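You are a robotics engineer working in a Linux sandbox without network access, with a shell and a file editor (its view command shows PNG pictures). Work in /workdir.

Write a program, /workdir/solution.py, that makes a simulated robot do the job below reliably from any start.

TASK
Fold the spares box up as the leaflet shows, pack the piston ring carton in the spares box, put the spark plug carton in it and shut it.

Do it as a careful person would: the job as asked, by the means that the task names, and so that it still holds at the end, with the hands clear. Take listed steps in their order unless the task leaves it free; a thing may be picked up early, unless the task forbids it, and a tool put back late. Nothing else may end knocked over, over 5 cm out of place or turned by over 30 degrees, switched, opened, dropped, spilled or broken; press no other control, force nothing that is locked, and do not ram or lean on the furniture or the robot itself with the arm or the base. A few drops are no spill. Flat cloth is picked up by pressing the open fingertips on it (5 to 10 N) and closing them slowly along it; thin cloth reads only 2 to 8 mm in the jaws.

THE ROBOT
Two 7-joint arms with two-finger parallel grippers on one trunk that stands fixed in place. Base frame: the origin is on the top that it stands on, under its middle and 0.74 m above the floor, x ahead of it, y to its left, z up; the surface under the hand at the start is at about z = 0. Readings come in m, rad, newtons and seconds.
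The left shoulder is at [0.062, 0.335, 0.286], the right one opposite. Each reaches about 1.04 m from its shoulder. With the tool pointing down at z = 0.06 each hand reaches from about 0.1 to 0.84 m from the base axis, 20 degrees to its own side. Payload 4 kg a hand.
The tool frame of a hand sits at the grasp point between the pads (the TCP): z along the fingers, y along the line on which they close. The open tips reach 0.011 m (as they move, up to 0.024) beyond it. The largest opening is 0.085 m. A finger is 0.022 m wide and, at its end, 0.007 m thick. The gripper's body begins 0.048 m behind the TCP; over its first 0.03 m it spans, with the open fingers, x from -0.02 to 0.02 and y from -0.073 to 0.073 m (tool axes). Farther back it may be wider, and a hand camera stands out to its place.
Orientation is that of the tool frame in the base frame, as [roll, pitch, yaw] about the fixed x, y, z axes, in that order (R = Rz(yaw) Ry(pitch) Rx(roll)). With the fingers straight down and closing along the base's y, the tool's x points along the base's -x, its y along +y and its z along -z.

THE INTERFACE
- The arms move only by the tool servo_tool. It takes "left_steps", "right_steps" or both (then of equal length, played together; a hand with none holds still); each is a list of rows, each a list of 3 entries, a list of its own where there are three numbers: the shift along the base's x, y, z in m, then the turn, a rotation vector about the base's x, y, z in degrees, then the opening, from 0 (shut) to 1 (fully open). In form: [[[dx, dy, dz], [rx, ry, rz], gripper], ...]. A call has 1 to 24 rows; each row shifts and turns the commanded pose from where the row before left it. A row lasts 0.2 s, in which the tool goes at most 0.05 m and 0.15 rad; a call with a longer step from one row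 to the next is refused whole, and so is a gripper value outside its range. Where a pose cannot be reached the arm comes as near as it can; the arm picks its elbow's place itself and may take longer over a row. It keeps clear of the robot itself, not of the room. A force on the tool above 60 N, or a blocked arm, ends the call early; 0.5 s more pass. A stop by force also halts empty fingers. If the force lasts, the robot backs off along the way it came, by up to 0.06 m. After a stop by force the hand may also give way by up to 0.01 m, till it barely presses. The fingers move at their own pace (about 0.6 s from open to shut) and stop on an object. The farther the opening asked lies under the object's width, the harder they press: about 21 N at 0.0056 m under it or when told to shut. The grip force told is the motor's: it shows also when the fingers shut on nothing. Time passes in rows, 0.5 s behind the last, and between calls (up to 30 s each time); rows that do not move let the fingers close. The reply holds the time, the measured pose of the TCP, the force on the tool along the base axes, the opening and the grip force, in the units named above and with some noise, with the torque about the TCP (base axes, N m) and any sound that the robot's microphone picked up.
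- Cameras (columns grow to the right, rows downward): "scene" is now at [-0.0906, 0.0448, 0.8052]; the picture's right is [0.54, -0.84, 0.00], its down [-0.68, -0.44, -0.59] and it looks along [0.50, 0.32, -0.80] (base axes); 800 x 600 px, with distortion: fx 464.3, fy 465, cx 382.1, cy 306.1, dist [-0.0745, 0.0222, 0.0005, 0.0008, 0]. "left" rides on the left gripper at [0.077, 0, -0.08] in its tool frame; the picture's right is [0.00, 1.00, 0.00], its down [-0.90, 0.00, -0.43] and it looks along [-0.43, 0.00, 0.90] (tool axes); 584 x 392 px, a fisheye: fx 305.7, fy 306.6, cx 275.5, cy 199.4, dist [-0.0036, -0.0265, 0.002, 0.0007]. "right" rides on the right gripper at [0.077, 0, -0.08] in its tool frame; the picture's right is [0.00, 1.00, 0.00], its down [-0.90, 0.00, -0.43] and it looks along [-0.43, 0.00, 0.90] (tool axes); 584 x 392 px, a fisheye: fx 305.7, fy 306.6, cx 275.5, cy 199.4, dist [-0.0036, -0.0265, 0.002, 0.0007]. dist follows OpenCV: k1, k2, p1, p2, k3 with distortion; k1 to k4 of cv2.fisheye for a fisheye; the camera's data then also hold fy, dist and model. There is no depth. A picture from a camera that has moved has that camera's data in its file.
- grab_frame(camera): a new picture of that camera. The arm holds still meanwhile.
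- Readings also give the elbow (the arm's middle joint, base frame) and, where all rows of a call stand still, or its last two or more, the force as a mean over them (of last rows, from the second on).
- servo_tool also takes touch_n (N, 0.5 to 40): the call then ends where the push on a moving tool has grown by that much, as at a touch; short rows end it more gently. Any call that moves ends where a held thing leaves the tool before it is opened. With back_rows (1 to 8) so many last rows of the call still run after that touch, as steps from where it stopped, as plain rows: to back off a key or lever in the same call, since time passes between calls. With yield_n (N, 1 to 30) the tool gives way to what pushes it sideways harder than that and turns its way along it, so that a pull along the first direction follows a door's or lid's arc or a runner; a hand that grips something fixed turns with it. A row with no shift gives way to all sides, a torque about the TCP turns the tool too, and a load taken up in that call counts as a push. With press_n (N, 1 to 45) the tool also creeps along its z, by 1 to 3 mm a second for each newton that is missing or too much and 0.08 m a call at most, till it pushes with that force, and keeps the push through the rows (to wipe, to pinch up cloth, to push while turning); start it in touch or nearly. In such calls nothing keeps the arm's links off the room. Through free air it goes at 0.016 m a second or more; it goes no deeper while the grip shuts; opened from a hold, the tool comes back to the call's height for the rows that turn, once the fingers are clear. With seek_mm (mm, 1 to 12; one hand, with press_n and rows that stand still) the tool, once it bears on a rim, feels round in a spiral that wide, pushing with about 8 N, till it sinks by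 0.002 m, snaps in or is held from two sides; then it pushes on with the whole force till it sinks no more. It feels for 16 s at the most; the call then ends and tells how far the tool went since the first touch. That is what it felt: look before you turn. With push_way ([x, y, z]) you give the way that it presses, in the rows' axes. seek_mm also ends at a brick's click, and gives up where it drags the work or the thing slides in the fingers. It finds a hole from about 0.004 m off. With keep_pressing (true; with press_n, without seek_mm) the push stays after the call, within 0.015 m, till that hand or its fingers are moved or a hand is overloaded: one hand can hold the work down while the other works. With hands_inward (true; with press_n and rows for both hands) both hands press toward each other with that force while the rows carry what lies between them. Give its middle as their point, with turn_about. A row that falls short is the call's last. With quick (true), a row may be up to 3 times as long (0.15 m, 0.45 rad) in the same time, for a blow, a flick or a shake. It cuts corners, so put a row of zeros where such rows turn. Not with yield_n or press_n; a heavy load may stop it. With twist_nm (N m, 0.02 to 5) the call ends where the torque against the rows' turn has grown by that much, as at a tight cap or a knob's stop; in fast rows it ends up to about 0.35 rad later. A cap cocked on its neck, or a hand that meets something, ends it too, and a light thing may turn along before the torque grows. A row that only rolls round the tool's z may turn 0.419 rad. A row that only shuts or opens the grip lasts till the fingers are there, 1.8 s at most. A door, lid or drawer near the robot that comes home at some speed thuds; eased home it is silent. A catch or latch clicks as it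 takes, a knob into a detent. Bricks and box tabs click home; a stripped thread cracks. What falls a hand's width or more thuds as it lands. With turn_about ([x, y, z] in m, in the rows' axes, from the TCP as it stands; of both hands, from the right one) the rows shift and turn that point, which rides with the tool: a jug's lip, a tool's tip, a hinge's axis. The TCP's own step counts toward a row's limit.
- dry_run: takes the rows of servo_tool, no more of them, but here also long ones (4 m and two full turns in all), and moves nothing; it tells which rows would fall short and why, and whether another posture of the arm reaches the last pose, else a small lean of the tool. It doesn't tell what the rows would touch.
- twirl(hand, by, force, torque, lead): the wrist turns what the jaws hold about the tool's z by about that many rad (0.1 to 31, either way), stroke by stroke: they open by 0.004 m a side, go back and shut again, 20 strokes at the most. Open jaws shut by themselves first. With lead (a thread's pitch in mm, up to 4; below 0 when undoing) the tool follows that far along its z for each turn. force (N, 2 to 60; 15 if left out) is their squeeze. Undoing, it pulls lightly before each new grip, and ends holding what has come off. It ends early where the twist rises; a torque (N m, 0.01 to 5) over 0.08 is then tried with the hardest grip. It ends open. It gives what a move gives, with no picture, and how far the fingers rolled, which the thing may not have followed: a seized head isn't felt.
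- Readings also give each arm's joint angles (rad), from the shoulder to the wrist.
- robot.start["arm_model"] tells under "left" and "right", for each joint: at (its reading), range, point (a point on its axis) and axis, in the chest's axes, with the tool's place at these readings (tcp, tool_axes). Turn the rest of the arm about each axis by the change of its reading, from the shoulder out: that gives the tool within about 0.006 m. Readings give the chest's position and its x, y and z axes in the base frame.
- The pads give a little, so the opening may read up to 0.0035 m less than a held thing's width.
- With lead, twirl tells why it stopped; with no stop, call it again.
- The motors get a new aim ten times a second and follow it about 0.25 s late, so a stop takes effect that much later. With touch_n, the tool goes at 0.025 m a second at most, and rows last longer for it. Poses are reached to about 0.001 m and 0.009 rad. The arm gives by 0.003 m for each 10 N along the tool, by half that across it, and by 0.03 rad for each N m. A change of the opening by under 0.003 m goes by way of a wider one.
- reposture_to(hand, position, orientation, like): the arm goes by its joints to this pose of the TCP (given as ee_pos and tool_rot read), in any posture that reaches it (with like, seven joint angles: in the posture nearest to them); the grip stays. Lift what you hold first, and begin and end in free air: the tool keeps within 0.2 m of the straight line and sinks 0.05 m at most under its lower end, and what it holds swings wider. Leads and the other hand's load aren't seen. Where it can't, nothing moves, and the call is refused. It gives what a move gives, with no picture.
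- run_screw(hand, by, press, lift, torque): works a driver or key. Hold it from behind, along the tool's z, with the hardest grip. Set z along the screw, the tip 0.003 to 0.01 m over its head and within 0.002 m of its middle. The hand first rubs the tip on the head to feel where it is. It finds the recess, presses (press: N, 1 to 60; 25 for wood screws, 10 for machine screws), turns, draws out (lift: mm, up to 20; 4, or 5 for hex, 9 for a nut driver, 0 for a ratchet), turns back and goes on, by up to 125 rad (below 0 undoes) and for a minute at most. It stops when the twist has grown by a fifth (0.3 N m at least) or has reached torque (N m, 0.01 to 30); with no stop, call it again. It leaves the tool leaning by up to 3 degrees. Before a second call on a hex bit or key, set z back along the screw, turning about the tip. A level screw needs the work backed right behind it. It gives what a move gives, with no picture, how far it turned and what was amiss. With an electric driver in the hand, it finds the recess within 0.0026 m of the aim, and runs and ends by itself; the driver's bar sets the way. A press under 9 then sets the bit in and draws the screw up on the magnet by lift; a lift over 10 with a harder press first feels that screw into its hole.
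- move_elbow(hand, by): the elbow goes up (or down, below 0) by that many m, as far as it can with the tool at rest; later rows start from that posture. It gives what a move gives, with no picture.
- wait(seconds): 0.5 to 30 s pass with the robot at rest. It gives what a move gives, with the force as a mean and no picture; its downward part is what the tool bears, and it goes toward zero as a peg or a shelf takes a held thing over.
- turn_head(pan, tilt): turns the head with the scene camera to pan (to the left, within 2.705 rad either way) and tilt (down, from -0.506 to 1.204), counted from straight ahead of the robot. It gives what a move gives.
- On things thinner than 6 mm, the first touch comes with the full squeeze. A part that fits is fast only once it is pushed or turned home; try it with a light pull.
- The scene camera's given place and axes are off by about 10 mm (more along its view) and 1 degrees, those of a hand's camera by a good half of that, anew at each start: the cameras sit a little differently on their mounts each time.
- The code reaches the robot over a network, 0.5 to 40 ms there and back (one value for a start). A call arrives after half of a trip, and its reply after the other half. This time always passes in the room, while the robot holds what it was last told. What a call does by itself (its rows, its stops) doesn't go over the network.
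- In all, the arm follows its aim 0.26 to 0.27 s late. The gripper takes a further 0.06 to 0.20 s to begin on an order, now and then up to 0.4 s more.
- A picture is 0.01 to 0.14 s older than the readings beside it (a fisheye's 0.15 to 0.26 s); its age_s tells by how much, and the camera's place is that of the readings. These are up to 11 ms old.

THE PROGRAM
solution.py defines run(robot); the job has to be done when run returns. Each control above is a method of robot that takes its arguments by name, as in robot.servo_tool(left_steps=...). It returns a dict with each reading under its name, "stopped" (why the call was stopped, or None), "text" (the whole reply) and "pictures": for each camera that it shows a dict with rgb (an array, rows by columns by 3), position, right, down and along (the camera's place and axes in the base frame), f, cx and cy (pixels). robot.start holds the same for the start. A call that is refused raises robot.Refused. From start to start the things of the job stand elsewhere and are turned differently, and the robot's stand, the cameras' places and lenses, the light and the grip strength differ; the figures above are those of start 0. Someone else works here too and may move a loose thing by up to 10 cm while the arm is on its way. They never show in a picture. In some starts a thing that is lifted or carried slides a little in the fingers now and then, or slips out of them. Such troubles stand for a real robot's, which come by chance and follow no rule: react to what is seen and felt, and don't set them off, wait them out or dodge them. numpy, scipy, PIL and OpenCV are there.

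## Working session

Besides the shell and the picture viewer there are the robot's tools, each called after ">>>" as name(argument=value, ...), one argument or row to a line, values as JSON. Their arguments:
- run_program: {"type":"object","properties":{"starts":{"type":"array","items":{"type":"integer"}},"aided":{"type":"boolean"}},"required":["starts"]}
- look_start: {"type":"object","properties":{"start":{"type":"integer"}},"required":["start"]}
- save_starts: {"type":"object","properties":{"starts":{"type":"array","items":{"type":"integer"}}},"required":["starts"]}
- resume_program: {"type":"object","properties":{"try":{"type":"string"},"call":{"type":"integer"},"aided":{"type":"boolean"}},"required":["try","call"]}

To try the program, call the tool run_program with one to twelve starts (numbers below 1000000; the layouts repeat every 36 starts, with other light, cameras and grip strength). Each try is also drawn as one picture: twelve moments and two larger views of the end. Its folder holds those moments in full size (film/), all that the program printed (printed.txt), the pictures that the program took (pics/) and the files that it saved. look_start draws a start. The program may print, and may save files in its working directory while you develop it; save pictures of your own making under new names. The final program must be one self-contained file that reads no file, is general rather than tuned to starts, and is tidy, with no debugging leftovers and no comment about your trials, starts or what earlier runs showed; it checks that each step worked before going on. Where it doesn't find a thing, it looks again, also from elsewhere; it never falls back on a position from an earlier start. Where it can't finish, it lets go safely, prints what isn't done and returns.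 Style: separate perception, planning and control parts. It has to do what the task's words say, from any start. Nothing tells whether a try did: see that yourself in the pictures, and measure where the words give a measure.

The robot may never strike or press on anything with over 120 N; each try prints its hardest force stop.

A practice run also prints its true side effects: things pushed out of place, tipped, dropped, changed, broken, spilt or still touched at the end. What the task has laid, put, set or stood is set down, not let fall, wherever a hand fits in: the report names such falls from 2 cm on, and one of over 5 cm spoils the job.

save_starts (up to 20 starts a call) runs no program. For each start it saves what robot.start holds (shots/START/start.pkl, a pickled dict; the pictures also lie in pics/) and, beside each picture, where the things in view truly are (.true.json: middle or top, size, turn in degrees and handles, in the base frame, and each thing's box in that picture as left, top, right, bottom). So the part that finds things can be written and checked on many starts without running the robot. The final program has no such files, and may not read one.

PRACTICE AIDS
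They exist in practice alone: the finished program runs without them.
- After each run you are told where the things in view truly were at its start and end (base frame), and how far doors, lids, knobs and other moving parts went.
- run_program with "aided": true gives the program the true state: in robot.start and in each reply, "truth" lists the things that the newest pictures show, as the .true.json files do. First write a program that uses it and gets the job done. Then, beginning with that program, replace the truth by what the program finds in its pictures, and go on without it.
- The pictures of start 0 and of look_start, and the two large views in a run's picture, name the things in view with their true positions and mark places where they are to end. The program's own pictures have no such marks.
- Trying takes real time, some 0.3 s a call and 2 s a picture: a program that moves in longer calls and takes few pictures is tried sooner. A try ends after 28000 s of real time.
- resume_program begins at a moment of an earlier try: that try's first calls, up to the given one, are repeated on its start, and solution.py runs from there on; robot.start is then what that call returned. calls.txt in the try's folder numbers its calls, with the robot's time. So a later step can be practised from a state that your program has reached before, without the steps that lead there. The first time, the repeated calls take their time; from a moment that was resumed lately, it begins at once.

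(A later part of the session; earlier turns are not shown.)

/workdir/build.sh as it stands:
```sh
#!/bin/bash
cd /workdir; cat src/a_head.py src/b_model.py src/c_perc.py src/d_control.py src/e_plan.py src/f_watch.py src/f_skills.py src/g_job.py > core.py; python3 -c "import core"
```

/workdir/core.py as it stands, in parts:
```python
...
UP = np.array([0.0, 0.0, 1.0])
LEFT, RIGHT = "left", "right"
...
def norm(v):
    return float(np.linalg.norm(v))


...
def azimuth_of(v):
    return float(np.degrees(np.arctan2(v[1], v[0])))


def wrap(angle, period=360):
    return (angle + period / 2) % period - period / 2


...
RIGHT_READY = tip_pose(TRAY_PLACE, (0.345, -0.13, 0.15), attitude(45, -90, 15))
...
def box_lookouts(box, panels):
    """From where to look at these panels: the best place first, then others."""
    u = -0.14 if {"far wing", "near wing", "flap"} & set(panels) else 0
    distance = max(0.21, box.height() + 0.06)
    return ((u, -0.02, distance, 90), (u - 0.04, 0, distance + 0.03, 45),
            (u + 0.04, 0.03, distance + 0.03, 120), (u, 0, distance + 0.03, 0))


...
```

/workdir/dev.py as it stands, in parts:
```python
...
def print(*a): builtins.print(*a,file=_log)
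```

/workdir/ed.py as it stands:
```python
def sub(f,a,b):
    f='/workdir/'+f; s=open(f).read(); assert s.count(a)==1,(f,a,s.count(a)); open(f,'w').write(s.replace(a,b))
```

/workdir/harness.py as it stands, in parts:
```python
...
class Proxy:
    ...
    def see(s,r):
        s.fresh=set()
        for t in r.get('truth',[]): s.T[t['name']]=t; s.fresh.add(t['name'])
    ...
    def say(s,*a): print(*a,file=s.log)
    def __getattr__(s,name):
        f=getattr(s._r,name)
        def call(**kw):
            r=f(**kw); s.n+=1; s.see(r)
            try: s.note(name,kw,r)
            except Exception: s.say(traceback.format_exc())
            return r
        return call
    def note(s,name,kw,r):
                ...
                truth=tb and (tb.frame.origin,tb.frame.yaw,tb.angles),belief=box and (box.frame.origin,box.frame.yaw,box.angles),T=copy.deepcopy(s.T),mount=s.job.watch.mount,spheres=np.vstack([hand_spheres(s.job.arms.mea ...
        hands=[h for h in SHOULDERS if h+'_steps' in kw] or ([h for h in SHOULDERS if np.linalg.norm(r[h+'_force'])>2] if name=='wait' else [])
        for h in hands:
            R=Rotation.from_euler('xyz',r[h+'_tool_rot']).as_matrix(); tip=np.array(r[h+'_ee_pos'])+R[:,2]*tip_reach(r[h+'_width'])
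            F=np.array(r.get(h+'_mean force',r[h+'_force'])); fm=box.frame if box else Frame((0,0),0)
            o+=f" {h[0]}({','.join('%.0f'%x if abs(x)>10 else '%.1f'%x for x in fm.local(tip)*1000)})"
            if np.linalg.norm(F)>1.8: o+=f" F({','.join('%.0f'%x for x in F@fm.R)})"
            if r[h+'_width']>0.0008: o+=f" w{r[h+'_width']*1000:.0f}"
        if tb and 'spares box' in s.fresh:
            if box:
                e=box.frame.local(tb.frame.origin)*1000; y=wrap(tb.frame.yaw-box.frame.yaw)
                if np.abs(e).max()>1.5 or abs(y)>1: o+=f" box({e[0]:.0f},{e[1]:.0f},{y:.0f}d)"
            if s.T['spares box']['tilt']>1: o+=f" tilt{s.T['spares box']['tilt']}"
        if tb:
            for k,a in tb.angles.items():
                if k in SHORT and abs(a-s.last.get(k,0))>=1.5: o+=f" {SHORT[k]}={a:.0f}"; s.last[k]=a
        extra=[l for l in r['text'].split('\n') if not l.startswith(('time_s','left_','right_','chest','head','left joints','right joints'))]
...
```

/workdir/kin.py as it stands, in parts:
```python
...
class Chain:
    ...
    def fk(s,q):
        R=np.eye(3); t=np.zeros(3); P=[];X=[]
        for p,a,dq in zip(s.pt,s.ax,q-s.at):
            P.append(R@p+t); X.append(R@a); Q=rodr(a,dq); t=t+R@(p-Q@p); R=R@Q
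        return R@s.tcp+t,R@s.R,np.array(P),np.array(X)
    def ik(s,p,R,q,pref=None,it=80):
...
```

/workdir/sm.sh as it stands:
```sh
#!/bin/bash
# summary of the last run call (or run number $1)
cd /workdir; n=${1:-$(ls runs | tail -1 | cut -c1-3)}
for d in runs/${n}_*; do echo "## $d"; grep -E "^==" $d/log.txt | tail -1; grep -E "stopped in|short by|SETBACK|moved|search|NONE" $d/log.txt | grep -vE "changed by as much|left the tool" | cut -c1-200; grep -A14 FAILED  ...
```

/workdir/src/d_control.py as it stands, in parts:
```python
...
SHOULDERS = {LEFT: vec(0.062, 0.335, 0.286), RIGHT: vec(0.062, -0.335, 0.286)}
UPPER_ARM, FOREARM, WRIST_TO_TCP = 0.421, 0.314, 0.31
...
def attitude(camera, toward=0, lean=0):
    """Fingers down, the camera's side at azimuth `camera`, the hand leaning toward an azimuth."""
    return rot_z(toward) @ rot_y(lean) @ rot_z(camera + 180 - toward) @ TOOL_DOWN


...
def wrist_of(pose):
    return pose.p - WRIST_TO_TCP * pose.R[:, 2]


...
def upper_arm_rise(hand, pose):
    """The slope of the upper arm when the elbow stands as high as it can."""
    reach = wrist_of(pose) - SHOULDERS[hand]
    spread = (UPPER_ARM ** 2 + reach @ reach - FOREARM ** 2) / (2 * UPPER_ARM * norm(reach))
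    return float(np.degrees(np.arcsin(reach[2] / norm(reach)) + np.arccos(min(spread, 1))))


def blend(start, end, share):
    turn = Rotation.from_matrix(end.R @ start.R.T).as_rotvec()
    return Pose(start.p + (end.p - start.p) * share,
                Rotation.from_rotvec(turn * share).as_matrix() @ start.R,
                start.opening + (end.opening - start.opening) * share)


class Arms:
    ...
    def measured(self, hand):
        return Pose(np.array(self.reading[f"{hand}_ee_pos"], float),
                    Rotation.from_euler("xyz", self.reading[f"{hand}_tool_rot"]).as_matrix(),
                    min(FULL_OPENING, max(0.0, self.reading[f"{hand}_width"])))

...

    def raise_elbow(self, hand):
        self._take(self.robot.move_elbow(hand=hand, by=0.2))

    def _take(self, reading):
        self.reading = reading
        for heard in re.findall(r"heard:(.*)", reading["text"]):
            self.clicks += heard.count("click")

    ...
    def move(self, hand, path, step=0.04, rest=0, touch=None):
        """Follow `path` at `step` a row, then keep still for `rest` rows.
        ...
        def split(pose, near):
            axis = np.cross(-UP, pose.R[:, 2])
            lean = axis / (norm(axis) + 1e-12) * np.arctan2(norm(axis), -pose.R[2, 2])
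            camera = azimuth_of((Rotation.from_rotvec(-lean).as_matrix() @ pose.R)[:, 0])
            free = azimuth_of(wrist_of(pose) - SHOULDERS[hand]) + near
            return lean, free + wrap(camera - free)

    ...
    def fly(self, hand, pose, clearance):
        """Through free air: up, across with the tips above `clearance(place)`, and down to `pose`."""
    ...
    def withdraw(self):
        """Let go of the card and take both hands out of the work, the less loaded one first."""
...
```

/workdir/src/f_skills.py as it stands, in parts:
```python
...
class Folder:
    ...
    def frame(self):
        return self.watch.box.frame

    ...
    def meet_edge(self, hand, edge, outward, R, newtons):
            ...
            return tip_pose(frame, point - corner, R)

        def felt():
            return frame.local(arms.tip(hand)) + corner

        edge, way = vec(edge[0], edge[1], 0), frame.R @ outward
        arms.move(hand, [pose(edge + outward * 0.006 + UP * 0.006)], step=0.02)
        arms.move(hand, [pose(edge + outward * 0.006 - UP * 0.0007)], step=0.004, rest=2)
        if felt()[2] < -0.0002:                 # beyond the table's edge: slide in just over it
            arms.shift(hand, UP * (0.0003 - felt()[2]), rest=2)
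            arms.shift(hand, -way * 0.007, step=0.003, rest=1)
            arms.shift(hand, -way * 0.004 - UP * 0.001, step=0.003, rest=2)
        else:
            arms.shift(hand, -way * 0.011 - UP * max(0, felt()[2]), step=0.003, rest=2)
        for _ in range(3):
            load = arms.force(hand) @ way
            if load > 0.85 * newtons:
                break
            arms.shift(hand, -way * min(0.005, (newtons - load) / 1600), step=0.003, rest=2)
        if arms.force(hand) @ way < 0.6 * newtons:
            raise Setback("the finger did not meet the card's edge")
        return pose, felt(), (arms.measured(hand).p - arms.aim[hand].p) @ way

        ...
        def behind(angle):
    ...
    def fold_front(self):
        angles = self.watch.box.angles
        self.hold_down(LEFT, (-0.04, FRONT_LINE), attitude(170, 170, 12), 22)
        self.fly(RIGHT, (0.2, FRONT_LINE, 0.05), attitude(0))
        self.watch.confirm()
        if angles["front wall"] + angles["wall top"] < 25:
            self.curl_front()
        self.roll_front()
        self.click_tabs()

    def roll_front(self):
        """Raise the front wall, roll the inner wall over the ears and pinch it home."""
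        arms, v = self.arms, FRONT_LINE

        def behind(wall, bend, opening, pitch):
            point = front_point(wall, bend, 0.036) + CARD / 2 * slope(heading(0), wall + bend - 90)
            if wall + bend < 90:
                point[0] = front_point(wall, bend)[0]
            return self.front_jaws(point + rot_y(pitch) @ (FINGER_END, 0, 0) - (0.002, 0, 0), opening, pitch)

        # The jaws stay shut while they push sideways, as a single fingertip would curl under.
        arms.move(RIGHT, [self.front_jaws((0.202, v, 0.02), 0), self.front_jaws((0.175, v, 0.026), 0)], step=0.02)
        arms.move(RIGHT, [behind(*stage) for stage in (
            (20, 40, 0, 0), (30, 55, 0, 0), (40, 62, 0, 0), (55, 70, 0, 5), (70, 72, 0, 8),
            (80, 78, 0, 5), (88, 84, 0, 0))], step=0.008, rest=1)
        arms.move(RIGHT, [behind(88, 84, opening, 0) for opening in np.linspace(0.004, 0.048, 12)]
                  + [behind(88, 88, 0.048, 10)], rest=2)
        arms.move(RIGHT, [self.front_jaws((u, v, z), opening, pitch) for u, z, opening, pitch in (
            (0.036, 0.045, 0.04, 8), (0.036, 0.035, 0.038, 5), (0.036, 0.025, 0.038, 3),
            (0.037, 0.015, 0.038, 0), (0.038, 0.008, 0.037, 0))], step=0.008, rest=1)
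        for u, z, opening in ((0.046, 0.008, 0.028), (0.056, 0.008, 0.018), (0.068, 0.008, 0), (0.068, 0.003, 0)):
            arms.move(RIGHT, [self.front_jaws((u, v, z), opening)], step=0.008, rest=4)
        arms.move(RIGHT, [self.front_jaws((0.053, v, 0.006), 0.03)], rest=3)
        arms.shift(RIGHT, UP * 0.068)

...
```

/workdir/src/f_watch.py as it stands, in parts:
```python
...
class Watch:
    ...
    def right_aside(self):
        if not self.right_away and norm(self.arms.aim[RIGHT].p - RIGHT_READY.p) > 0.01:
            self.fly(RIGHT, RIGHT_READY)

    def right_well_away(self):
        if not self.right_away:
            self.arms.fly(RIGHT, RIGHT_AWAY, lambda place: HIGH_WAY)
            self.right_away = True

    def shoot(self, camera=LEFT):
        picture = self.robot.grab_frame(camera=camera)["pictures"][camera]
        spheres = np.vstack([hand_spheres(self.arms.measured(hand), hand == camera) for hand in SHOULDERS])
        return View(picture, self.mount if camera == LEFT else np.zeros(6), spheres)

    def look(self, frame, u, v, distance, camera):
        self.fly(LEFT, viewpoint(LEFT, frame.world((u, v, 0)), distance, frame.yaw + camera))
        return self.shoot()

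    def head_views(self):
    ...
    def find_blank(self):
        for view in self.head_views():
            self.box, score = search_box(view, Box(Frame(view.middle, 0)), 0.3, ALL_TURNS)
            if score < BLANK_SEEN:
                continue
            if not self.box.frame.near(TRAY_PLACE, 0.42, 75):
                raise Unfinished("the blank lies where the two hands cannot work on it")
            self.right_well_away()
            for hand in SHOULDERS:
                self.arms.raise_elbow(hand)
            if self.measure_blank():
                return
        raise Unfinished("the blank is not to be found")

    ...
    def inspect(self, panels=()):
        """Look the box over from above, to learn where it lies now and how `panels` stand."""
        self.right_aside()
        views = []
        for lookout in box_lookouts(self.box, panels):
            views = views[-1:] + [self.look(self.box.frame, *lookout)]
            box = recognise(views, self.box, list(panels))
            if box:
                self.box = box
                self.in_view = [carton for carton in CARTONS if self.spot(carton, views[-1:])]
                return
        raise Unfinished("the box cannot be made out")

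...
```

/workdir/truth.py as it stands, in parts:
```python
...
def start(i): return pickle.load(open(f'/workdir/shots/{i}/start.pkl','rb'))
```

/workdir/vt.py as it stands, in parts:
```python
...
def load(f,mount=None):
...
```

```bash
cd /workdir; ls runs | tail -12; python3 - <<'E'
import pickle,glob,numpy as np
np.set_printoptions(precision=3,suppress=True,linewidth=150)
s=pickle.load(open(sorted(glob.glob('shots/*/start.pkl'))[0],'rb'))
for h in('left','right'):
    m=s['arm_model'][h]
    for k,v in m.items(): print(h,k,np.array(v).round(3).tolist())
E
d=$(ls -d runs/048_* | sed -n 2p); echo $d; grep -E "SEE|FIT|CARTON|^==" $d/log.txt | cut -c1-170
```

```text
046_start22
047_start21
047_start22
047_start3
047_start30
047_start31
047_start9
048_start16
048_start22
048_start3
048_start30
048_start9
left at [0.354, 0.242, 0.964, 1.732, -0.208, 1.274, -2.485]
left range [[-3.054, 3.054], [-2.199, 2.199], [-3.054, 3.054], [0.035, 2.531], [-3.054, 3.054], [-2.042, 2.042], [-3.054, 3.054]]
left point [[0.06, 0.33, -0.128], [0.062, 0.335, 0.0], [0.111, 0.324, 0.204], [0.162, 0.301, 0.407], [0.324, 0.417, 0.345], [0.404, 0.479, 0.314], [0.404, 0.479, 0.147]]
left axis [[0.0, 0.0, -1.0], [0.347, 0.938, 0.0], [0.225, -0.083, 0.971], [-0.55, 0.812, 0.197], [0.758, 0.584, -0.291], [-0.61, 0.792, -0.0], [0.001, 0.001, -1.0]]
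runs/048_start22
  FIT measure_blank err(-0.7,0.7,0.2d) ag0.98/87 ag0.98/124 ag0.96/80
== finding the blank 22s 
== finding the cartons 29s 
  CARTON piston 0.32 off 2 -2d
  SEE 1  err(-0.5,0.6,0.2d) ag0.98
  FIT confirm err(1.0,-0.0,0.3d) ag0.98/74
  SEE 1  err(-0.3,0.1,0.3d) ag0.95 fs=84/86(0.88) fbe=-11/-11(0.71) ffe=-11/-11(0.73)
== the far side 110s fs=86 ffe=-11 fbe=-11
  FIT confirm err(-0.1,-0.0,0.3d) ag0.90/56
  SEE 1  err(-0.5,0.1,0.0d) ag0.96
  FIT confirm err(0.9,-0.5,0.0d) ag0.66/78
  SEE 1  err(-2.6,0.5,0.8d) ag0.95 ns=85/85(0.82) nbe=-10/-9(0.83) nfe=-9/-9(0.63)
== the near side 181s fs=86 ffe=-11 fbe=-11 ns=85 nfe=-9 nbe=-9
  FIT confirm err(0.3,-0.8,0.9d) ag0.60/81
  SEE 1  err(-0.5,0.2,0.6d) ag0.95 nbe=89/90(0.81) nfe=91/92(0.80)
== the near ears 232s fs=86 ffe=-11 fbe=-11 ns=86 nfe=92 nbe=90
  FIT confirm err(0.6,-0.1,0.5d) ag0.81/73
  SEE 1  err(-0.4,-0.0,0.7d) ag0.91 fbe=91/91(0.75) ffe=88/89(0.62)
== the far ears 286s fs=86 ffe=89 fbe=91 ns=86 nfe=92 nbe=90
  FIT confirm err(0.2,1.1,0.5d) ag0.89/56
  SEE 1  err(-0.1,0.5,0.7d) ag0.93 fw=0/0(0.95) wt=1/3(0.96) iw=0/-2(0.96)
  FIT confirm err(0.1,1.4,0.5d) ag0.88/57
  SEE 1  err(-0.7,0.3,0.7d) ag0.90 fw=88/90(0.89) wt=74/81(0.94) iw=98/98(0.00)
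== the front wall 449s fw=90 wt=81 iw=98 fs=89 ffe=90 fbe=91 ns=89 nfe=90 nbe=88
  FIT confirm err(-0.4,-0.2,0.6d) ag0.77/59
  SEE 1  err(-0.9,0.1,0.5d) ag0.92
  FIT confirm err(0.5,0.8,0.5d) ag0.57/56
  SEE 1  err(-0.0,1.4,0.8d) ag0.88 fwi=88/89(0.81)
== the far wing 514s fw=90 wt=81 iw=98 fs=90 ffe=90 fbe=91 fwi=89 ns=89 nfe=90 nbe=88
  FIT confirm err(0.6,1.4,0.8d) ag0.58/59
  SEE 1  err(0.3,1.2,0.7d) ag0.87 nwi=92/92(0.63)
== the near wing 559s fw=90 wt=81 iw=98 fs=90 ffe=90 fbe=91 fwi=89 ns=89 nfe=90 nbe=88 nwi=92
  FIT confirm err(0.7,1.4,0.4d) ag0.85/26
  SEE 1  err(-0.5,1.3,0.9d) ag0.89 fl=56/57(0.90)
== the lid's flap 601s fw=90 wt=81 iw=98 fl=57 fs=90 ffe=90 fbe=91 fwi=89 ns=89 nfe=90 nbe=88 nwi=92
  FIT confirm err(0.7,1.2,1.0d) ag0.79/64
  SEE 1  err(-1.1,0.7,0.5d) ag0.64 bw=45/44(0.53) lid=9/9(0.49)
== the back wall 658s fw=90 wt=81 iw=98 bw=44 lid=9 fl=56 fs=89 ffe=90 fbe=91 fwi=89 ns=89 nfe=90 nbe=90 nwi=92
  CARTON piston 0.28 off 1 2d
  FIT confirm err(-0.6,0.7,0.7d) ag0.86/37
  SEE 1  err(-1.2,0.7,0.5d) ag0.65
== packing the piston ring carton 686s fw=90 wt=81 iw=98 bw=44 lid=9 fl=56 fs=89 ffe=90 fbe=91 fwi=89 ns=89 nfe=90 nbe=90 nwi=92
  CARTON spark  0.23 off 0 0d
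  SEE 1  err(-1.0,0.5,0.5d) ag0.71
  CARTON spark  0.27 off 1 0d
  FIT confirm err(-1.5,0.3,0.6d) ag0.68/59
  SEE 1  err(-1.1,1.2,0.5d) ag0.65
== packing the spark plug carton 722s fw=90 wt=81 iw=98 bw=44 lid=9 fl=56 fs=89 ffe=90 fbe=91 fwi=89 ns=89 nfe=90 nbe=90 nwi=92
  SEE 1  err(-1.0,1.3,0.3d) ag0.81 bw=88/88(0.72) lid=92/93(0.58)
== shutting the lid 780s fw=90 wt=81 iw=98 bw=88 lid=93 fl=87 fs=89 ffe=90 fbe=89 fwi=88 ns=89 nfe=90 nbe=90 nwi=91Traceback (most recent call last):
  File "<stdin>", line 6, in <module>
numpy._core._exceptions._UFuncOutputCastingError: Cannot cast ufunc 'multiply' output from dtype('float64') to dtype('bool') with casting rule 'same_kind'
```

```bash
cd /workdir; for d in runs/048_*; do echo "## $d"; grep -E "SEE|CARTON|FIT" $d/log.txt | tail -22 | cut -c1-110 | grep -E "wi=|fl=|bw=|CARTON|SEE 1 +err" | tr '\n' ';' | sed 's/  */ /g'; echo; grep -E "FIT confirm" $d/log.txt | sed 's/.*ag//' | tr '\n' ' '; echo; done
```

```text
## runs/048_start16
 SEE 1 err(-0.4,0.5,0.7d) ag0.94 nbe=90/91(0.81) nfe=88/89(0.85); SEE 1 err(-0.3,0.1,0.7d) ag0.92 fbe=89/90(0.75) ffe=88/89(0.71); SEE 1 err(-0.9,0.2,0.1d) ag0.91 fw=88/90(0.89) wt=73/81(0.94) iw=98/98(0.00); SEE 1 err(-0.4,0.2,-0.2d) ag0.91; SEE 1 err(-0.3,1.3,0.1d) ag0.90 fwi=89/90(0.84); SEE 1 err(-0.0,1.4,0.0d) ag0.89 nwi=91/92(0.74); SEE 1 err(-0.2,1.2,0.2d) ag0.88 fl=55/56(0.90); SEE 1 err(-0.3,0.5,-0.3d) ag0.73 bw=44/44(0.58) lid=9/9(0.54); CARTON piston 0.22 off 2 1d; SEE 1 err(-0.6,1.0,-0.2d) ag0.73; CARTON spark 0.24 off 2 -1d; SEE 1 err(-0.8,0.7,-0.2d) ag0.73; SEE 1 err(-0.9,0.0,0.3d) ag0.76 bw=88/88(0.67) lid=90/92(0.55);
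0.99/83 0.88/68 0.63/80 0.61/78 0.78/77 0.79/51 0.77/80 0.66/59 0.59/61 0.87/29 0.73/76 0.82/43 0.92/50 
## runs/048_start22
 SEE 1 err(-0.1,0.5,0.7d) ag0.93 fw=0/0(0.95) wt=1/3(0.96) iw=0/-2(0.96); SEE 1 err(-0.7,0.3,0.7d) ag0.90 fw=88/90(0.89) wt=74/81(0.94) iw=98/98(0.00); SEE 1 err(-0.9,0.1,0.5d) ag0.92; SEE 1 err(-0.0,1.4,0.8d) ag0.88 fwi=88/89(0.81); SEE 1 err(0.3,1.2,0.7d) ag0.87 nwi=92/92(0.63); SEE 1 err(-0.5,1.3,0.9d) ag0.89 fl=56/57(0.90); SEE 1 err(-1.1,0.7,0.5d) ag0.64 bw=45/44(0.53) lid=9/9(0.49); CARTON piston 0.28 off 1 2d; SEE 1 err(-1.2,0.7,0.5d) ag0.65; CARTON spark 0.23 off 0 0d; SEE 1 err(-1.0,0.5,0.5d) ag0.71; CARTON spark 0.27 off 1 0d; SEE 1 err(-1.1,1.2,0.5d) ag0.65; SEE 1 err(-1.0,1.3,0.3d) ag0.81 bw=88/88(0.72) lid=92/93(0.58);
0.98/74 0.90/56 0.66/78 0.60/81 0.81/73 0.89/56 0.88/57 0.77/59 0.57/56 0.58/59 0.85/26 0.79/64 0.86/37 0.68/59 
## runs/048_start3
 CARTON piston 0.23 off 1 2d; SEE 1 err(-0.9,-1.4,-0.3d) ag0.97; CARTON spark 0.27 off 2 -0d; SEE 1 err(-0.7,-1.1,-0.3d) ag0.97; SEE 1 err(-0.6,-1.4,-0.3d) ag0.97 fs=85/86(0.96) fbe=-14/-12(0.83) ffe=-12/-12(0.86); SEE 1 err(-0.9,-1.5,0.4d) ag0.96; SEE 1 err(-0.9,-1.2,0.3d) ag0.95 ns=85/86(0.89) nbe=-12/-11(0.92) nfe=-11/-11(0.74); SEE 1 err(-1.0,-1.1,0.3d) ag0.94 nbe=91/91(0.81) nfe=88/90(0.88); SEE 1 err(-0.7,-1.3,0.5d) ag0.92 fbe=90/90(0.75) ffe=87/89(0.62); SEE 1 err(-1.4,-1.2,0.4d) ag0.93 fw=88/90(0.94) wt=73/81(0.94) iw=98/98(0.00); SEE 1 err(-1.2,-1.5,0.4d) ag0.94; SEE 1 err(-0.1,-0.4,0.6d) ag0.94 fwi=90/91(0.88);
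0.98/64 0.91/50 0.77/46 0.56/62 0.84/66 0.83/41 0.66/75 0.67/43 0.69/46 
## runs/048_start30
 SEE 1 err(0.2,0.2,0.0d) ag0.91 nbe=89/89(0.81) nfe=87/88(0.86); SEE 1 err(0.1,0.4,0.1d) ag0.91 fbe=90/90(0.75) ffe=87/89(0.84); SEE 1 err(-0.1,0.0,0.1d) ag0.94 fw=88/90(0.91) wt=74/81(0.94) iw=98/98(0.00); SEE 1 err(0.1,0.5,0.1d) ag0.92; SEE 1 err(0.7,0.5,0.2d) ag0.91 fwi=89/90(0.76); SEE 1 err(1.1,0.3,0.1d) ag0.88 nwi=92/92(0.77); SEE 1 err(0.5,0.3,0.3d) ag0.90 fl=57/58(0.93); SEE 1 err(-0.1,0.2,0.1d) ag0.77 bw=45/45(0.65) lid=9/9(0.59); CARTON piston 0.31 off 1 0d; SEE 1 err(-0.1,0.1,-0.0d) ag0.77; CARTON spark 0.24 off 2 0d; SEE 1 err(-0.2,0.3,0.1d) ag0.78; SEE 1 err(1.0,-0.0,-0.4d) ag0.93 bw=87/88(0.96) lid=93/92(0.95);
0.99/68 0.96/48 0.59/65 0.58/75 0.67/67 0.75/53 0.69/70 0.65/49 0.55/57 0.88/24 0.73/49 0.66/55 0.68/56 
## runs/048_start9
 SEE 1 err(0.5,-0.2,-0.1d) ag0.93 fw=88/90(0.89) wt=73/81(0.94) iw=98/98(0.00); SEE 1 err(0.9,-0.6,-0.4d) ag0.93; SEE 1 err(1.4,-1.3,-0.1d) ag0.87 fwi=88/89(0.74); SEE 1 err(1.4,-1.3,-0.1d) ag0.87 nwi=-1/0(0.88); SEE 1 err(1.5,-0.7,-0.1d) ag0.88 nwi=-1/0(0.88); SEE 1 err(1.5,-0.9,-0.1d) ag0.85 nwi=-1/0(0.88); SEE 1 err(1.8,-0.8,-0.1d) ag0.89 nwi=91/92(0.76); SEE 1 err(1.3,-1.1,-0.0d) ag0.85 fl=56/57(0.92); SEE 1 err(1.2,-0.3,-0.8d) ag0.74 bw=45/44(0.65) lid=9/8(0.60); CARTON piston 0.25 off 3 -0d; SEE 1 err(1.4,-0.3,-0.9d) ag0.76; CARTON spark 0.27 off 2 0d; SEE 1 err(1.5,-0.3,-0.8d) ag0.74; SEE 1 err(-1.7,-0.7,-0.4d) ag0.87 bw=91/88(0.96) lid=89/92(0.97);
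0.99/81 0.93/68 0.63/73 0.62/74 0.77/72 0.74/49 0.71/86 0.62/59 0.65/60 0.54/60 0.87/29 0.78/84 0.68/54 0.84/44 
```

```bash
cd /workdir; for d in runs/048_start3 runs/048_start30; do echo $d; python3 - $d <<'E'
import sys,re
last=None;out=''
for l in open(sys.argv[1]+'/q.txt'):
    m=re.match(r'(\d+) (.*) l (.*) r (.*)',l); n,st,L,R=m.groups(); L=list(map(float,L.split()));R=list(map(float,R.split()))
    if st!=last: out+='\n'+st+': '; last=st; pv=None
    cur=(round(L[2],1),round(R[2],1))
    if cur!=pv: out+='%.1f/%.1f '%cur
    pv=cur
print(out)
E
done
```

```text
runs/048_start3

finding the blank: 0.6/0.7 0.6/0.8 0.6/0.6 0.5/0.6 0.3/0.6 -0.0/0.6 
finding the cartons: -0.2/0.6 
the far side: -0.2/0.6 -0.3/0.6 -0.2/0.6 0.1/0.6 0.5/0.6 -0.1/0.6 0.1/0.6 0.3/0.6 0.5/0.6 0.4/0.6 0.4/0.4 0.4/0.0 0.4/-0.1 0.3/-0.1 0.4/-0.1 0.3/-0.1 0.4/-0.1 0.4/0.4 0.5/0.4 
the near side: 0.1/0.4 0.2/0.4 0.7/0.4 0.6/0.4 0.5/0.4 0.5/0.3 0.5/0.2 0.5/0.3 0.5/0.4 0.7/0.4 
the near ears: 0.5/0.4 0.5/0.6 0.5/0.5 0.5/0.6 0.5/0.5 0.5/0.6 0.5/0.5 0.5/0.6 0.5/0.7 0.5/0.4 0.7/0.4 
the far ears: 0.9/0.4 0.9/0.7 0.9/0.6 0.8/0.6 0.9/0.6 1.0/0.6 0.8/0.6 0.9/0.6 1.0/0.6 0.9/0.6 0.9/0.4 0.8/0.4 
the front wall: 0.9/0.4 0.7/0.4 0.7/0.6 0.7/0.3 0.7/0.4 0.7/0.3 0.7/0.4 0.7/0.5 0.8/0.5 
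the far wing: 0.3/0.5 0.8/0.5 0.7/0.5 0.7/0.3 0.7/0.2 0.6/0.2 0.6/0.5 0.9/0.5 
the near wing: 0.7/0.5 0.6/0.5 0.6/-1.2 0.6/-1.0 0.6/-1.2 
runs/048_start30

finding the blank: 0.7/0.4 0.7/0.7 0.5/0.7 0.5/0.5 0.1/0.5 -0.0/0.5 -0.4/0.5 
finding the cartons: -0.3/0.5 -0.2/0.5 
the far side: -0.3/0.5 -0.2/0.5 0.1/0.5 -0.2/0.5 -0.0/0.5 -0.3/0.5 -0.2/0.5 -0.1/0.5 -0.2/0.5 0.1/0.5 0.1/0.3 0.1/0.2 0.0/0.2 0.0/0.3 0.1/0.3 
the near side: -0.3/0.3 -0.2/0.3 -0.1/0.3 0.3/0.3 0.2/0.3 0.2/0.1 0.2/0.2 0.2/0.1 0.2/0.3 0.3/0.3 
the near ears: 0.2/0.3 0.2/0.5 0.2/0.4 0.2/0.5 0.2/0.4 0.2/0.5 0.2/0.4 0.2/0.5 0.2/0.6 0.2/0.3 0.3/0.3 
the far ears: 0.6/0.3 0.6/0.6 0.6/0.5 0.7/0.5 0.6/0.5 0.7/0.5 0.6/0.5 0.6/0.3 0.4/0.3 
the front wall: 0.5/0.3 0.3/0.3 0.2/0.3 0.2/0.5 0.2/0.2 0.2/0.3 0.2/0.1 0.2/0.2 0.2/0.4 0.5/0.4 
the far wing: 0.1/0.4 0.5/0.4 0.5/0.2 0.5/0.1 0.4/0.1 0.4/0.4 0.6/0.4 
the near wing: 0.5/0.4 0.4/0.4 0.4/0.2 0.4/0.3 0.4/0.4 0.6/0.4 
the lid's flap: 0.8/0.4 0.5/0.4 0.4/0.4 0.5/0.4 0.7/0.4 0.5/0.4 0.7/0.4 0.6/0.4 
the back wall: 0.7/0.4 0.7/0.3 0.6/0.3 1.1/0.3 1.0/0.3 1.1/0.3 0.7/0.3 0.6/0.3 0.8/0.3 0.8/0.4 0.4/0.4 
packing the piston ring carton: 0.4/0.5 -0.0/0.5 0.4/0.5 
packing the spark plug carton: -0.0/0.5 -0.1/0.5 0.3/0.5 
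shutting the lid: 0.1/0.5 0.1/0.3 -0.0/0.3 -0.2/0.3 -0.2/0.5 -0.3/0.5 -0.2/0.5 -0.2/0.3 0.5/0.3 
```

```bash
cd /workdir; cat > t8.py <<'E'
import pickle,glob,re,sys,numpy as np
from kin import *
s=pickle.load(open(sorted(glob.glob('shots/*/start.pkl'))[0],'rb'))
C={h:Chain(s,h) for h in('left','right')}
def pts(h,q):
    x,R,P,X=C[h].fk(q); S,E,W=P[1],P[3],P[5]
    return [np.linspace(S,E,12),np.linspace(E,W,12),np.linspace(W,x-R[:,2]*0.12,8)],E
def dist(a,b):
    return np.array([[np.linalg.norm(u[:,None]-v,axis=2).min() for v in b] for u in a])
def shift(h,q,d):
    if d==0: return q
    x,R,_,_=C[h].fk(q); pref=q.copy(); pref[2]+=d; w=np.zeros(7); w[2]=1
    return C[h].ik(x,R,q,(pref,w*3),it=40)[0]
rows={}
for l in open(sys.argv[1]+'/q.txt'):
    m=re.match(r'(\d+) (.*) l (.*) r (.*)',l); n,st,L,R=m.groups(); rows.setdefault(st,[]).append((np.array(list(map(float,L.split()))),np.array(list(map(float,R.split())))))
if __name__=='__main__':
  for st,Q in rows.items():
    o=st[:14].ljust(15)
    for dl,dr in eval(sys.argv[2]):
        best=(9,);low=9
        for L,R in Q[::2]:
            a,ea=pts('left',shift('left',L,dl)); b,eb=pts('right',shift('right',R,dr)); D=dist(a,b); D[2,2]=9
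            best=min(best,(D.min(),np.unravel_index(D.argmin(),D.shape))); low=min(low,ea[2],eb[2])
        o+=' %3.0f(%d%d) z%.2f |'%(best[0]*1000,*best[1],low)
    print(o)
E
python3 t8.py runs/048_start30 "[(0,0),(-0.5,0),(0,-0.4),(-0.5,-0.4),(-0.9,0)]"
```

```text
finding the bl  582(01) z0.66 | 637(01) z0.67 | 590(01) z0.66 | 648(01) z0.67 | 662(00) z0.65 |
finding the ca  546(12) z0.64 | 546(12) z0.62 | 546(12) z0.64 | 546(12) z0.62 | 546(12) z0.57 |
the far side    184(01) z0.49 | 209(01) z0.45 | 184(01) z0.49 | 209(01) z0.45 | 223(02) z0.40 |
the near side   185(11) z0.52 | 214(11) z0.52 | 185(11) z0.51 | 214(11) z0.51 | 230(12) z0.51 |
the near ears   157(01) z0.46 | 194(01) z0.46 | 161(01) z0.47 | 194(01) z0.47 | 216(01) z0.46 |
the far ears    115(01) z0.45 | 144(11) z0.45 | 116(01) z0.46 | 144(11) z0.46 | 153(11) z0.45 |
the front wall  175(21) z0.41 | 175(21) z0.41 | 175(21) z0.42 | 175(21) z0.42 | 175(21) z0.41 |
the far wing    202(01) z0.50 | 229(12) z0.50 | 204(01) z0.50 | 229(12) z0.50 | 229(12) z0.50 |
the near wing   130(01) z0.48 | 164(01) z0.48 | 132(01) z0.48 | 164(01) z0.48 | 184(01) z0.48 |
the lid's flap  198(21) z0.44 | 198(21) z0.44 | 198(21) z0.44 | 198(21) z0.44 | 198(21) z0.44 |
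the back wall   298(01) z0.43 | 314(21) z0.43 | 315(21) z0.43 | 315(21) z0.43 | 314(21) z0.43 |
packing the pi  481(12) z0.49 | 481(12) z0.47 | 481(12) z0.49 | 481(12) z0.47 | 481(12) z0.43 |
packing the sp  415(12) z0.52 | 415(12) z0.49 | 415(12) z0.52 | 415(12) z0.49 | 415(12) z0.45 |
shutting the l  298(21) z0.44 | 298(21) z0.44 | 298(21) z0.44 | 298(21) z0.44 | 298(21) z0.44 |
```

```bash
cd /workdir; grep -nE "meet_edge|curl_front" runs/048_start22/log.txt | sed -n 9,50p | cut -c1-150
```

```text
159:139 294s curl_front/meet_edge r(196,-17,6.5) 
160:140 295s curl_front/meet_edge r(196,-17,0.0) 
161:141 297s meet_edge/shift r(190,-17,0.8) F(5,-1,0) 
162:142 298s meet_edge/shift r(190,-17,0.8) F(7,-1,1) 
163:143 299s meet_edge/shift r(190,-17,0.8) F(9,-0,1) 
164:144 302s fold_front/curl_front r(163,-17,55) 
165:145 304s fold_front/curl_front r(204,-17,12) 
166:146 304s curl_front/meet_edge r(196,-17,7.7) 
167:147 306s curl_front/meet_edge r(196,-18,-0.1) 
168:148 308s meet_edge/shift r(190,-18,0.1) F(5,-1,0) 
169:149 309s meet_edge/shift r(190,-18,0.2) F(6,0,-0) 
170:150 310s meet_edge/shift r(190,-18,0.2) F(7,-1,0) 
171:151 313s fold_front/curl_front r(115,-18,80) wt=3 iw=-2 
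172:152 316s fold_front/curl_front r(204,-19,30) 
206:183 381s curl_front/meet_edge r(196,-17,7.7) 
207:184 383s curl_front/meet_edge r(195,-19,0.1) 
208:185 384s meet_edge/shift r(189,-19,0.9) F(4,-0,-0) 
209:186 386s meet_edge/shift r(189,-19,0.8) F(8,-2,0) 
210:187 387s meet_edge/shift r(189,-19,1.0) F(9,-1,0) 
211:188 389s fold_front/curl_front r(168,-19,58) F(4,-2,1) fw=20 wt=20 iw=11 
212:189 391s fold_front/curl_front r(205,-19,13) fw=3 wt=5 iw=0 
213:190 392s curl_front/meet_edge r(197,-19,6.8) 
214:191 393s curl_front/meet_edge r(196,-19,0.8) 
215:192 395s meet_edge/shift r(189,-18,0.1) F(4,-0,1) 
216:193 396s meet_edge/shift r(189,-18,0.1) F(6,0,1) 
217:194 397s meet_edge/shift r(189,-18,0.6) F(7,0,0) 
218:195 401s fold_front/curl_front r(115,-18,81) fw=60 wt=17 iw=9 
219:196 404s fold_front/curl_front r(204,-19,31) fw=26 wt=7 iw=1 
258:230 479s start_crease/meet_edge l(-199,143,4.6) 
259:231 480s start_crease/meet_edge l(-198,142,-1.1) 
260:232 481s meet_edge/shift l(-198,142,0.6) 
261:233 483s meet_edge/shift l(-199,137,0.8) 
262:234 484s meet_edge/shift l(-199,137,1.0) F(-1,6,-0) 
263:235 485s meet_edge/shift l(-199,137,2.2) F(0,10,-0) fwi=2 
283:252 526s start_crease/meet_edge r(-199,-142,5.8) 
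284:253 528s start_crease/meet_edge r(-200,-142,0.0) F(0,1,2) 
285:254 529s meet_edge/shift r(-200,-136,0.2) F(1,-8,5) 
286:255 530s meet_edge/shift r(-200,-136,0.2) F(2,-10,6) 
307:273 575s start_crease/meet_edge l(-316,-0.7,6.6) 
308:274 576s start_crease/meet_edge l(-316,-0.3,-0.1) F(0,0,3) 
309:275 578s meet_edge/shift l(-310,-0.4,0.3) F(-11,-1,6) 
```

```bash
cd /workdir; cat > /tmp/p1.py <<'E'
import sys; sys.path.insert(0,'/workdir')
from ed import sub
sub('src/d_control.py','''def blend(start, end, share):''','''def upright_posture(hand, pose):
    """Joint angles near those that reach `pose` with the elbow over the line from shoulder to wrist."""
    reach, mirror = wrist_of(pose) - SHOULDERS[hand], -1 if hand == LEFT else 1
    outward, rise = azimuth_of(reach), upper_arm_rise(hand, pose)
    bend = np.degrees(np.arccos(min(1, (reach @ reach - UPPER_ARM ** 2 - FOREARM ** 2) / (2 * UPPER_ARM * FOREARM))))
    twist = wrap(azimuth_of(pose.R[:, 0]) - outward)
    return np.radians([mirror * outward, 90 - rise, 0, bend, 0, 90 + rise - bend, mirror * twist])


def blend(start, end, share):''')
sub('src/d_control.py','''    def raise_elbow(self, hand):
        self._take(self.robot.move_elbow(hand=hand, by=0.2))
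''','''    def straighten(self, hand):
        """Stand the elbow up again; as the hand turns, it wanders toward the other arm."""
        if abs(self.reading[f"{hand}_joint angles"][2]) < 0.25:
            return
        pose = self.aim[hand]
        with suppress(self.robot.Refused):
            self._take(self.robot.reposture_to(
                hand=hand, position=pose.p.tolist(), orientation=Rotation.from_matrix(pose.R).as_euler("xyz").tolist(),
                like=upright_posture(hand, pose).tolist()))
            self.aim[hand] = self.measured(hand)._replace(opening=pose.opening)
''')
sub('src/f_watch.py','''            self.fly(RIGHT, RIGHT_READY)

''','''            self.fly(RIGHT, RIGHT_READY)
            self.arms.straighten(RIGHT)

''')
sub('src/f_watch.py','''            self.right_away = True
''','''            self.arms.straighten(RIGHT)
            self.right_away = True
''')
sub('src/f_watch.py','''frame.yaw + camera))
        return self.shoot()''','''frame.yaw + camera))
        self.arms.straighten(LEFT)
        return self.shoot()''')
sub('src/f_watch.py','''            for hand in SHOULDERS:
                self.arms.raise_elbow(hand)
''','')
sub('src/f_watch.py','''        self.right_aside()
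        views = []
        for lookout in box_lookouts(self.box, panels):
            views = views[-1:] + [self.look(self.box.frame, *lookout)]
''','''        views = []
        for lookout in box_lookouts(self.box, panels):
            try:
                self.right_aside()
                views = views[-1:] + [self.look(self.box.frame, *lookout)]
            except Setback:
                self.arms.withdraw()
                continue
''')
sub('src/f_skills.py','attitude(170, 170, 12), 22)','attitude(170, 155, 16), 22)')
sub('src/f_skills.py','''(80, 78, 0, 5), (88, 84, 0, 0))], step=0.008, rest=1)
        arms.move(RIGHT, [behind(88, 84, opening, 0) for''','''(80, 78, 0, 5), (88, 84, 0, 3))], step=0.008, rest=1)
        arms.move(RIGHT, [behind(88, 84, opening, 3) for''')
sub('src/f_skills.py','''        if felt()[2] < -0.0002:                 # beyond the table's edge: slide in just over it
''','''        overhanging = felt()[2] < -0.0002
        if overhanging:                         # beyond the table's edge: slide in just over it
''')
sub('src/f_skills.py','''            arms.shift(hand, -way * min(0.005, (newtons - load) / 1600), step=0.003, rest=2)''','''            sink = 0 if overhanging else np.clip(felt()[2] - 0.0002, 0, 0.001)
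            arms.shift(hand, -way * min(0.005, (newtons - load) / 1600) - UP * sink, step=0.003, rest=2)''')
# harness: other hand's force, reposture, joint 3
sub('harness.py','''        if tb and 'spares box' in s.fresh:''','''        if hands and 'roll_front' in st:
            o+=' L(%s)'%','.join('%.0f'%x for x in np.array(r['left_force'])@box.frame.R)
        if name=='reposture_to': o+=' '+' '.join('%.2f'%x for x in r[kw['hand']+'_joint angles'])+' like '+' '.join('%.2f'%x for x in kw['like'])+' off %.1f'%(1000*norm(np.array(r[kw['hand']+'_ee_pos'])-kw['position']))
        if tb and 'spares box' in s.fresh:''')
sub('harness.py','''            r=f(**kw); s.n+=1; s.see(r)''','''            try: r=f(**kw)
            except s._r.Refused as e: s.say('  REFUSED',name,str(e)[:200]); raise
            s.n+=1; s.see(r)''')
sub('harness.py','''        f=getattr(s._r,name)
''','''        f=getattr(s._r,name)
        if name=='Refused': return f
''')
E
python3 /tmp/p1.py && ./build.sh && sed -i 's/stopped in|short by/stopped in|REFUSED|short by/' sm.sh && cat solution.py; nproc
```

```text
import sys; sys.path.insert(0,'/workdir')
import harness
def run(robot): harness.go(robot)
2
```

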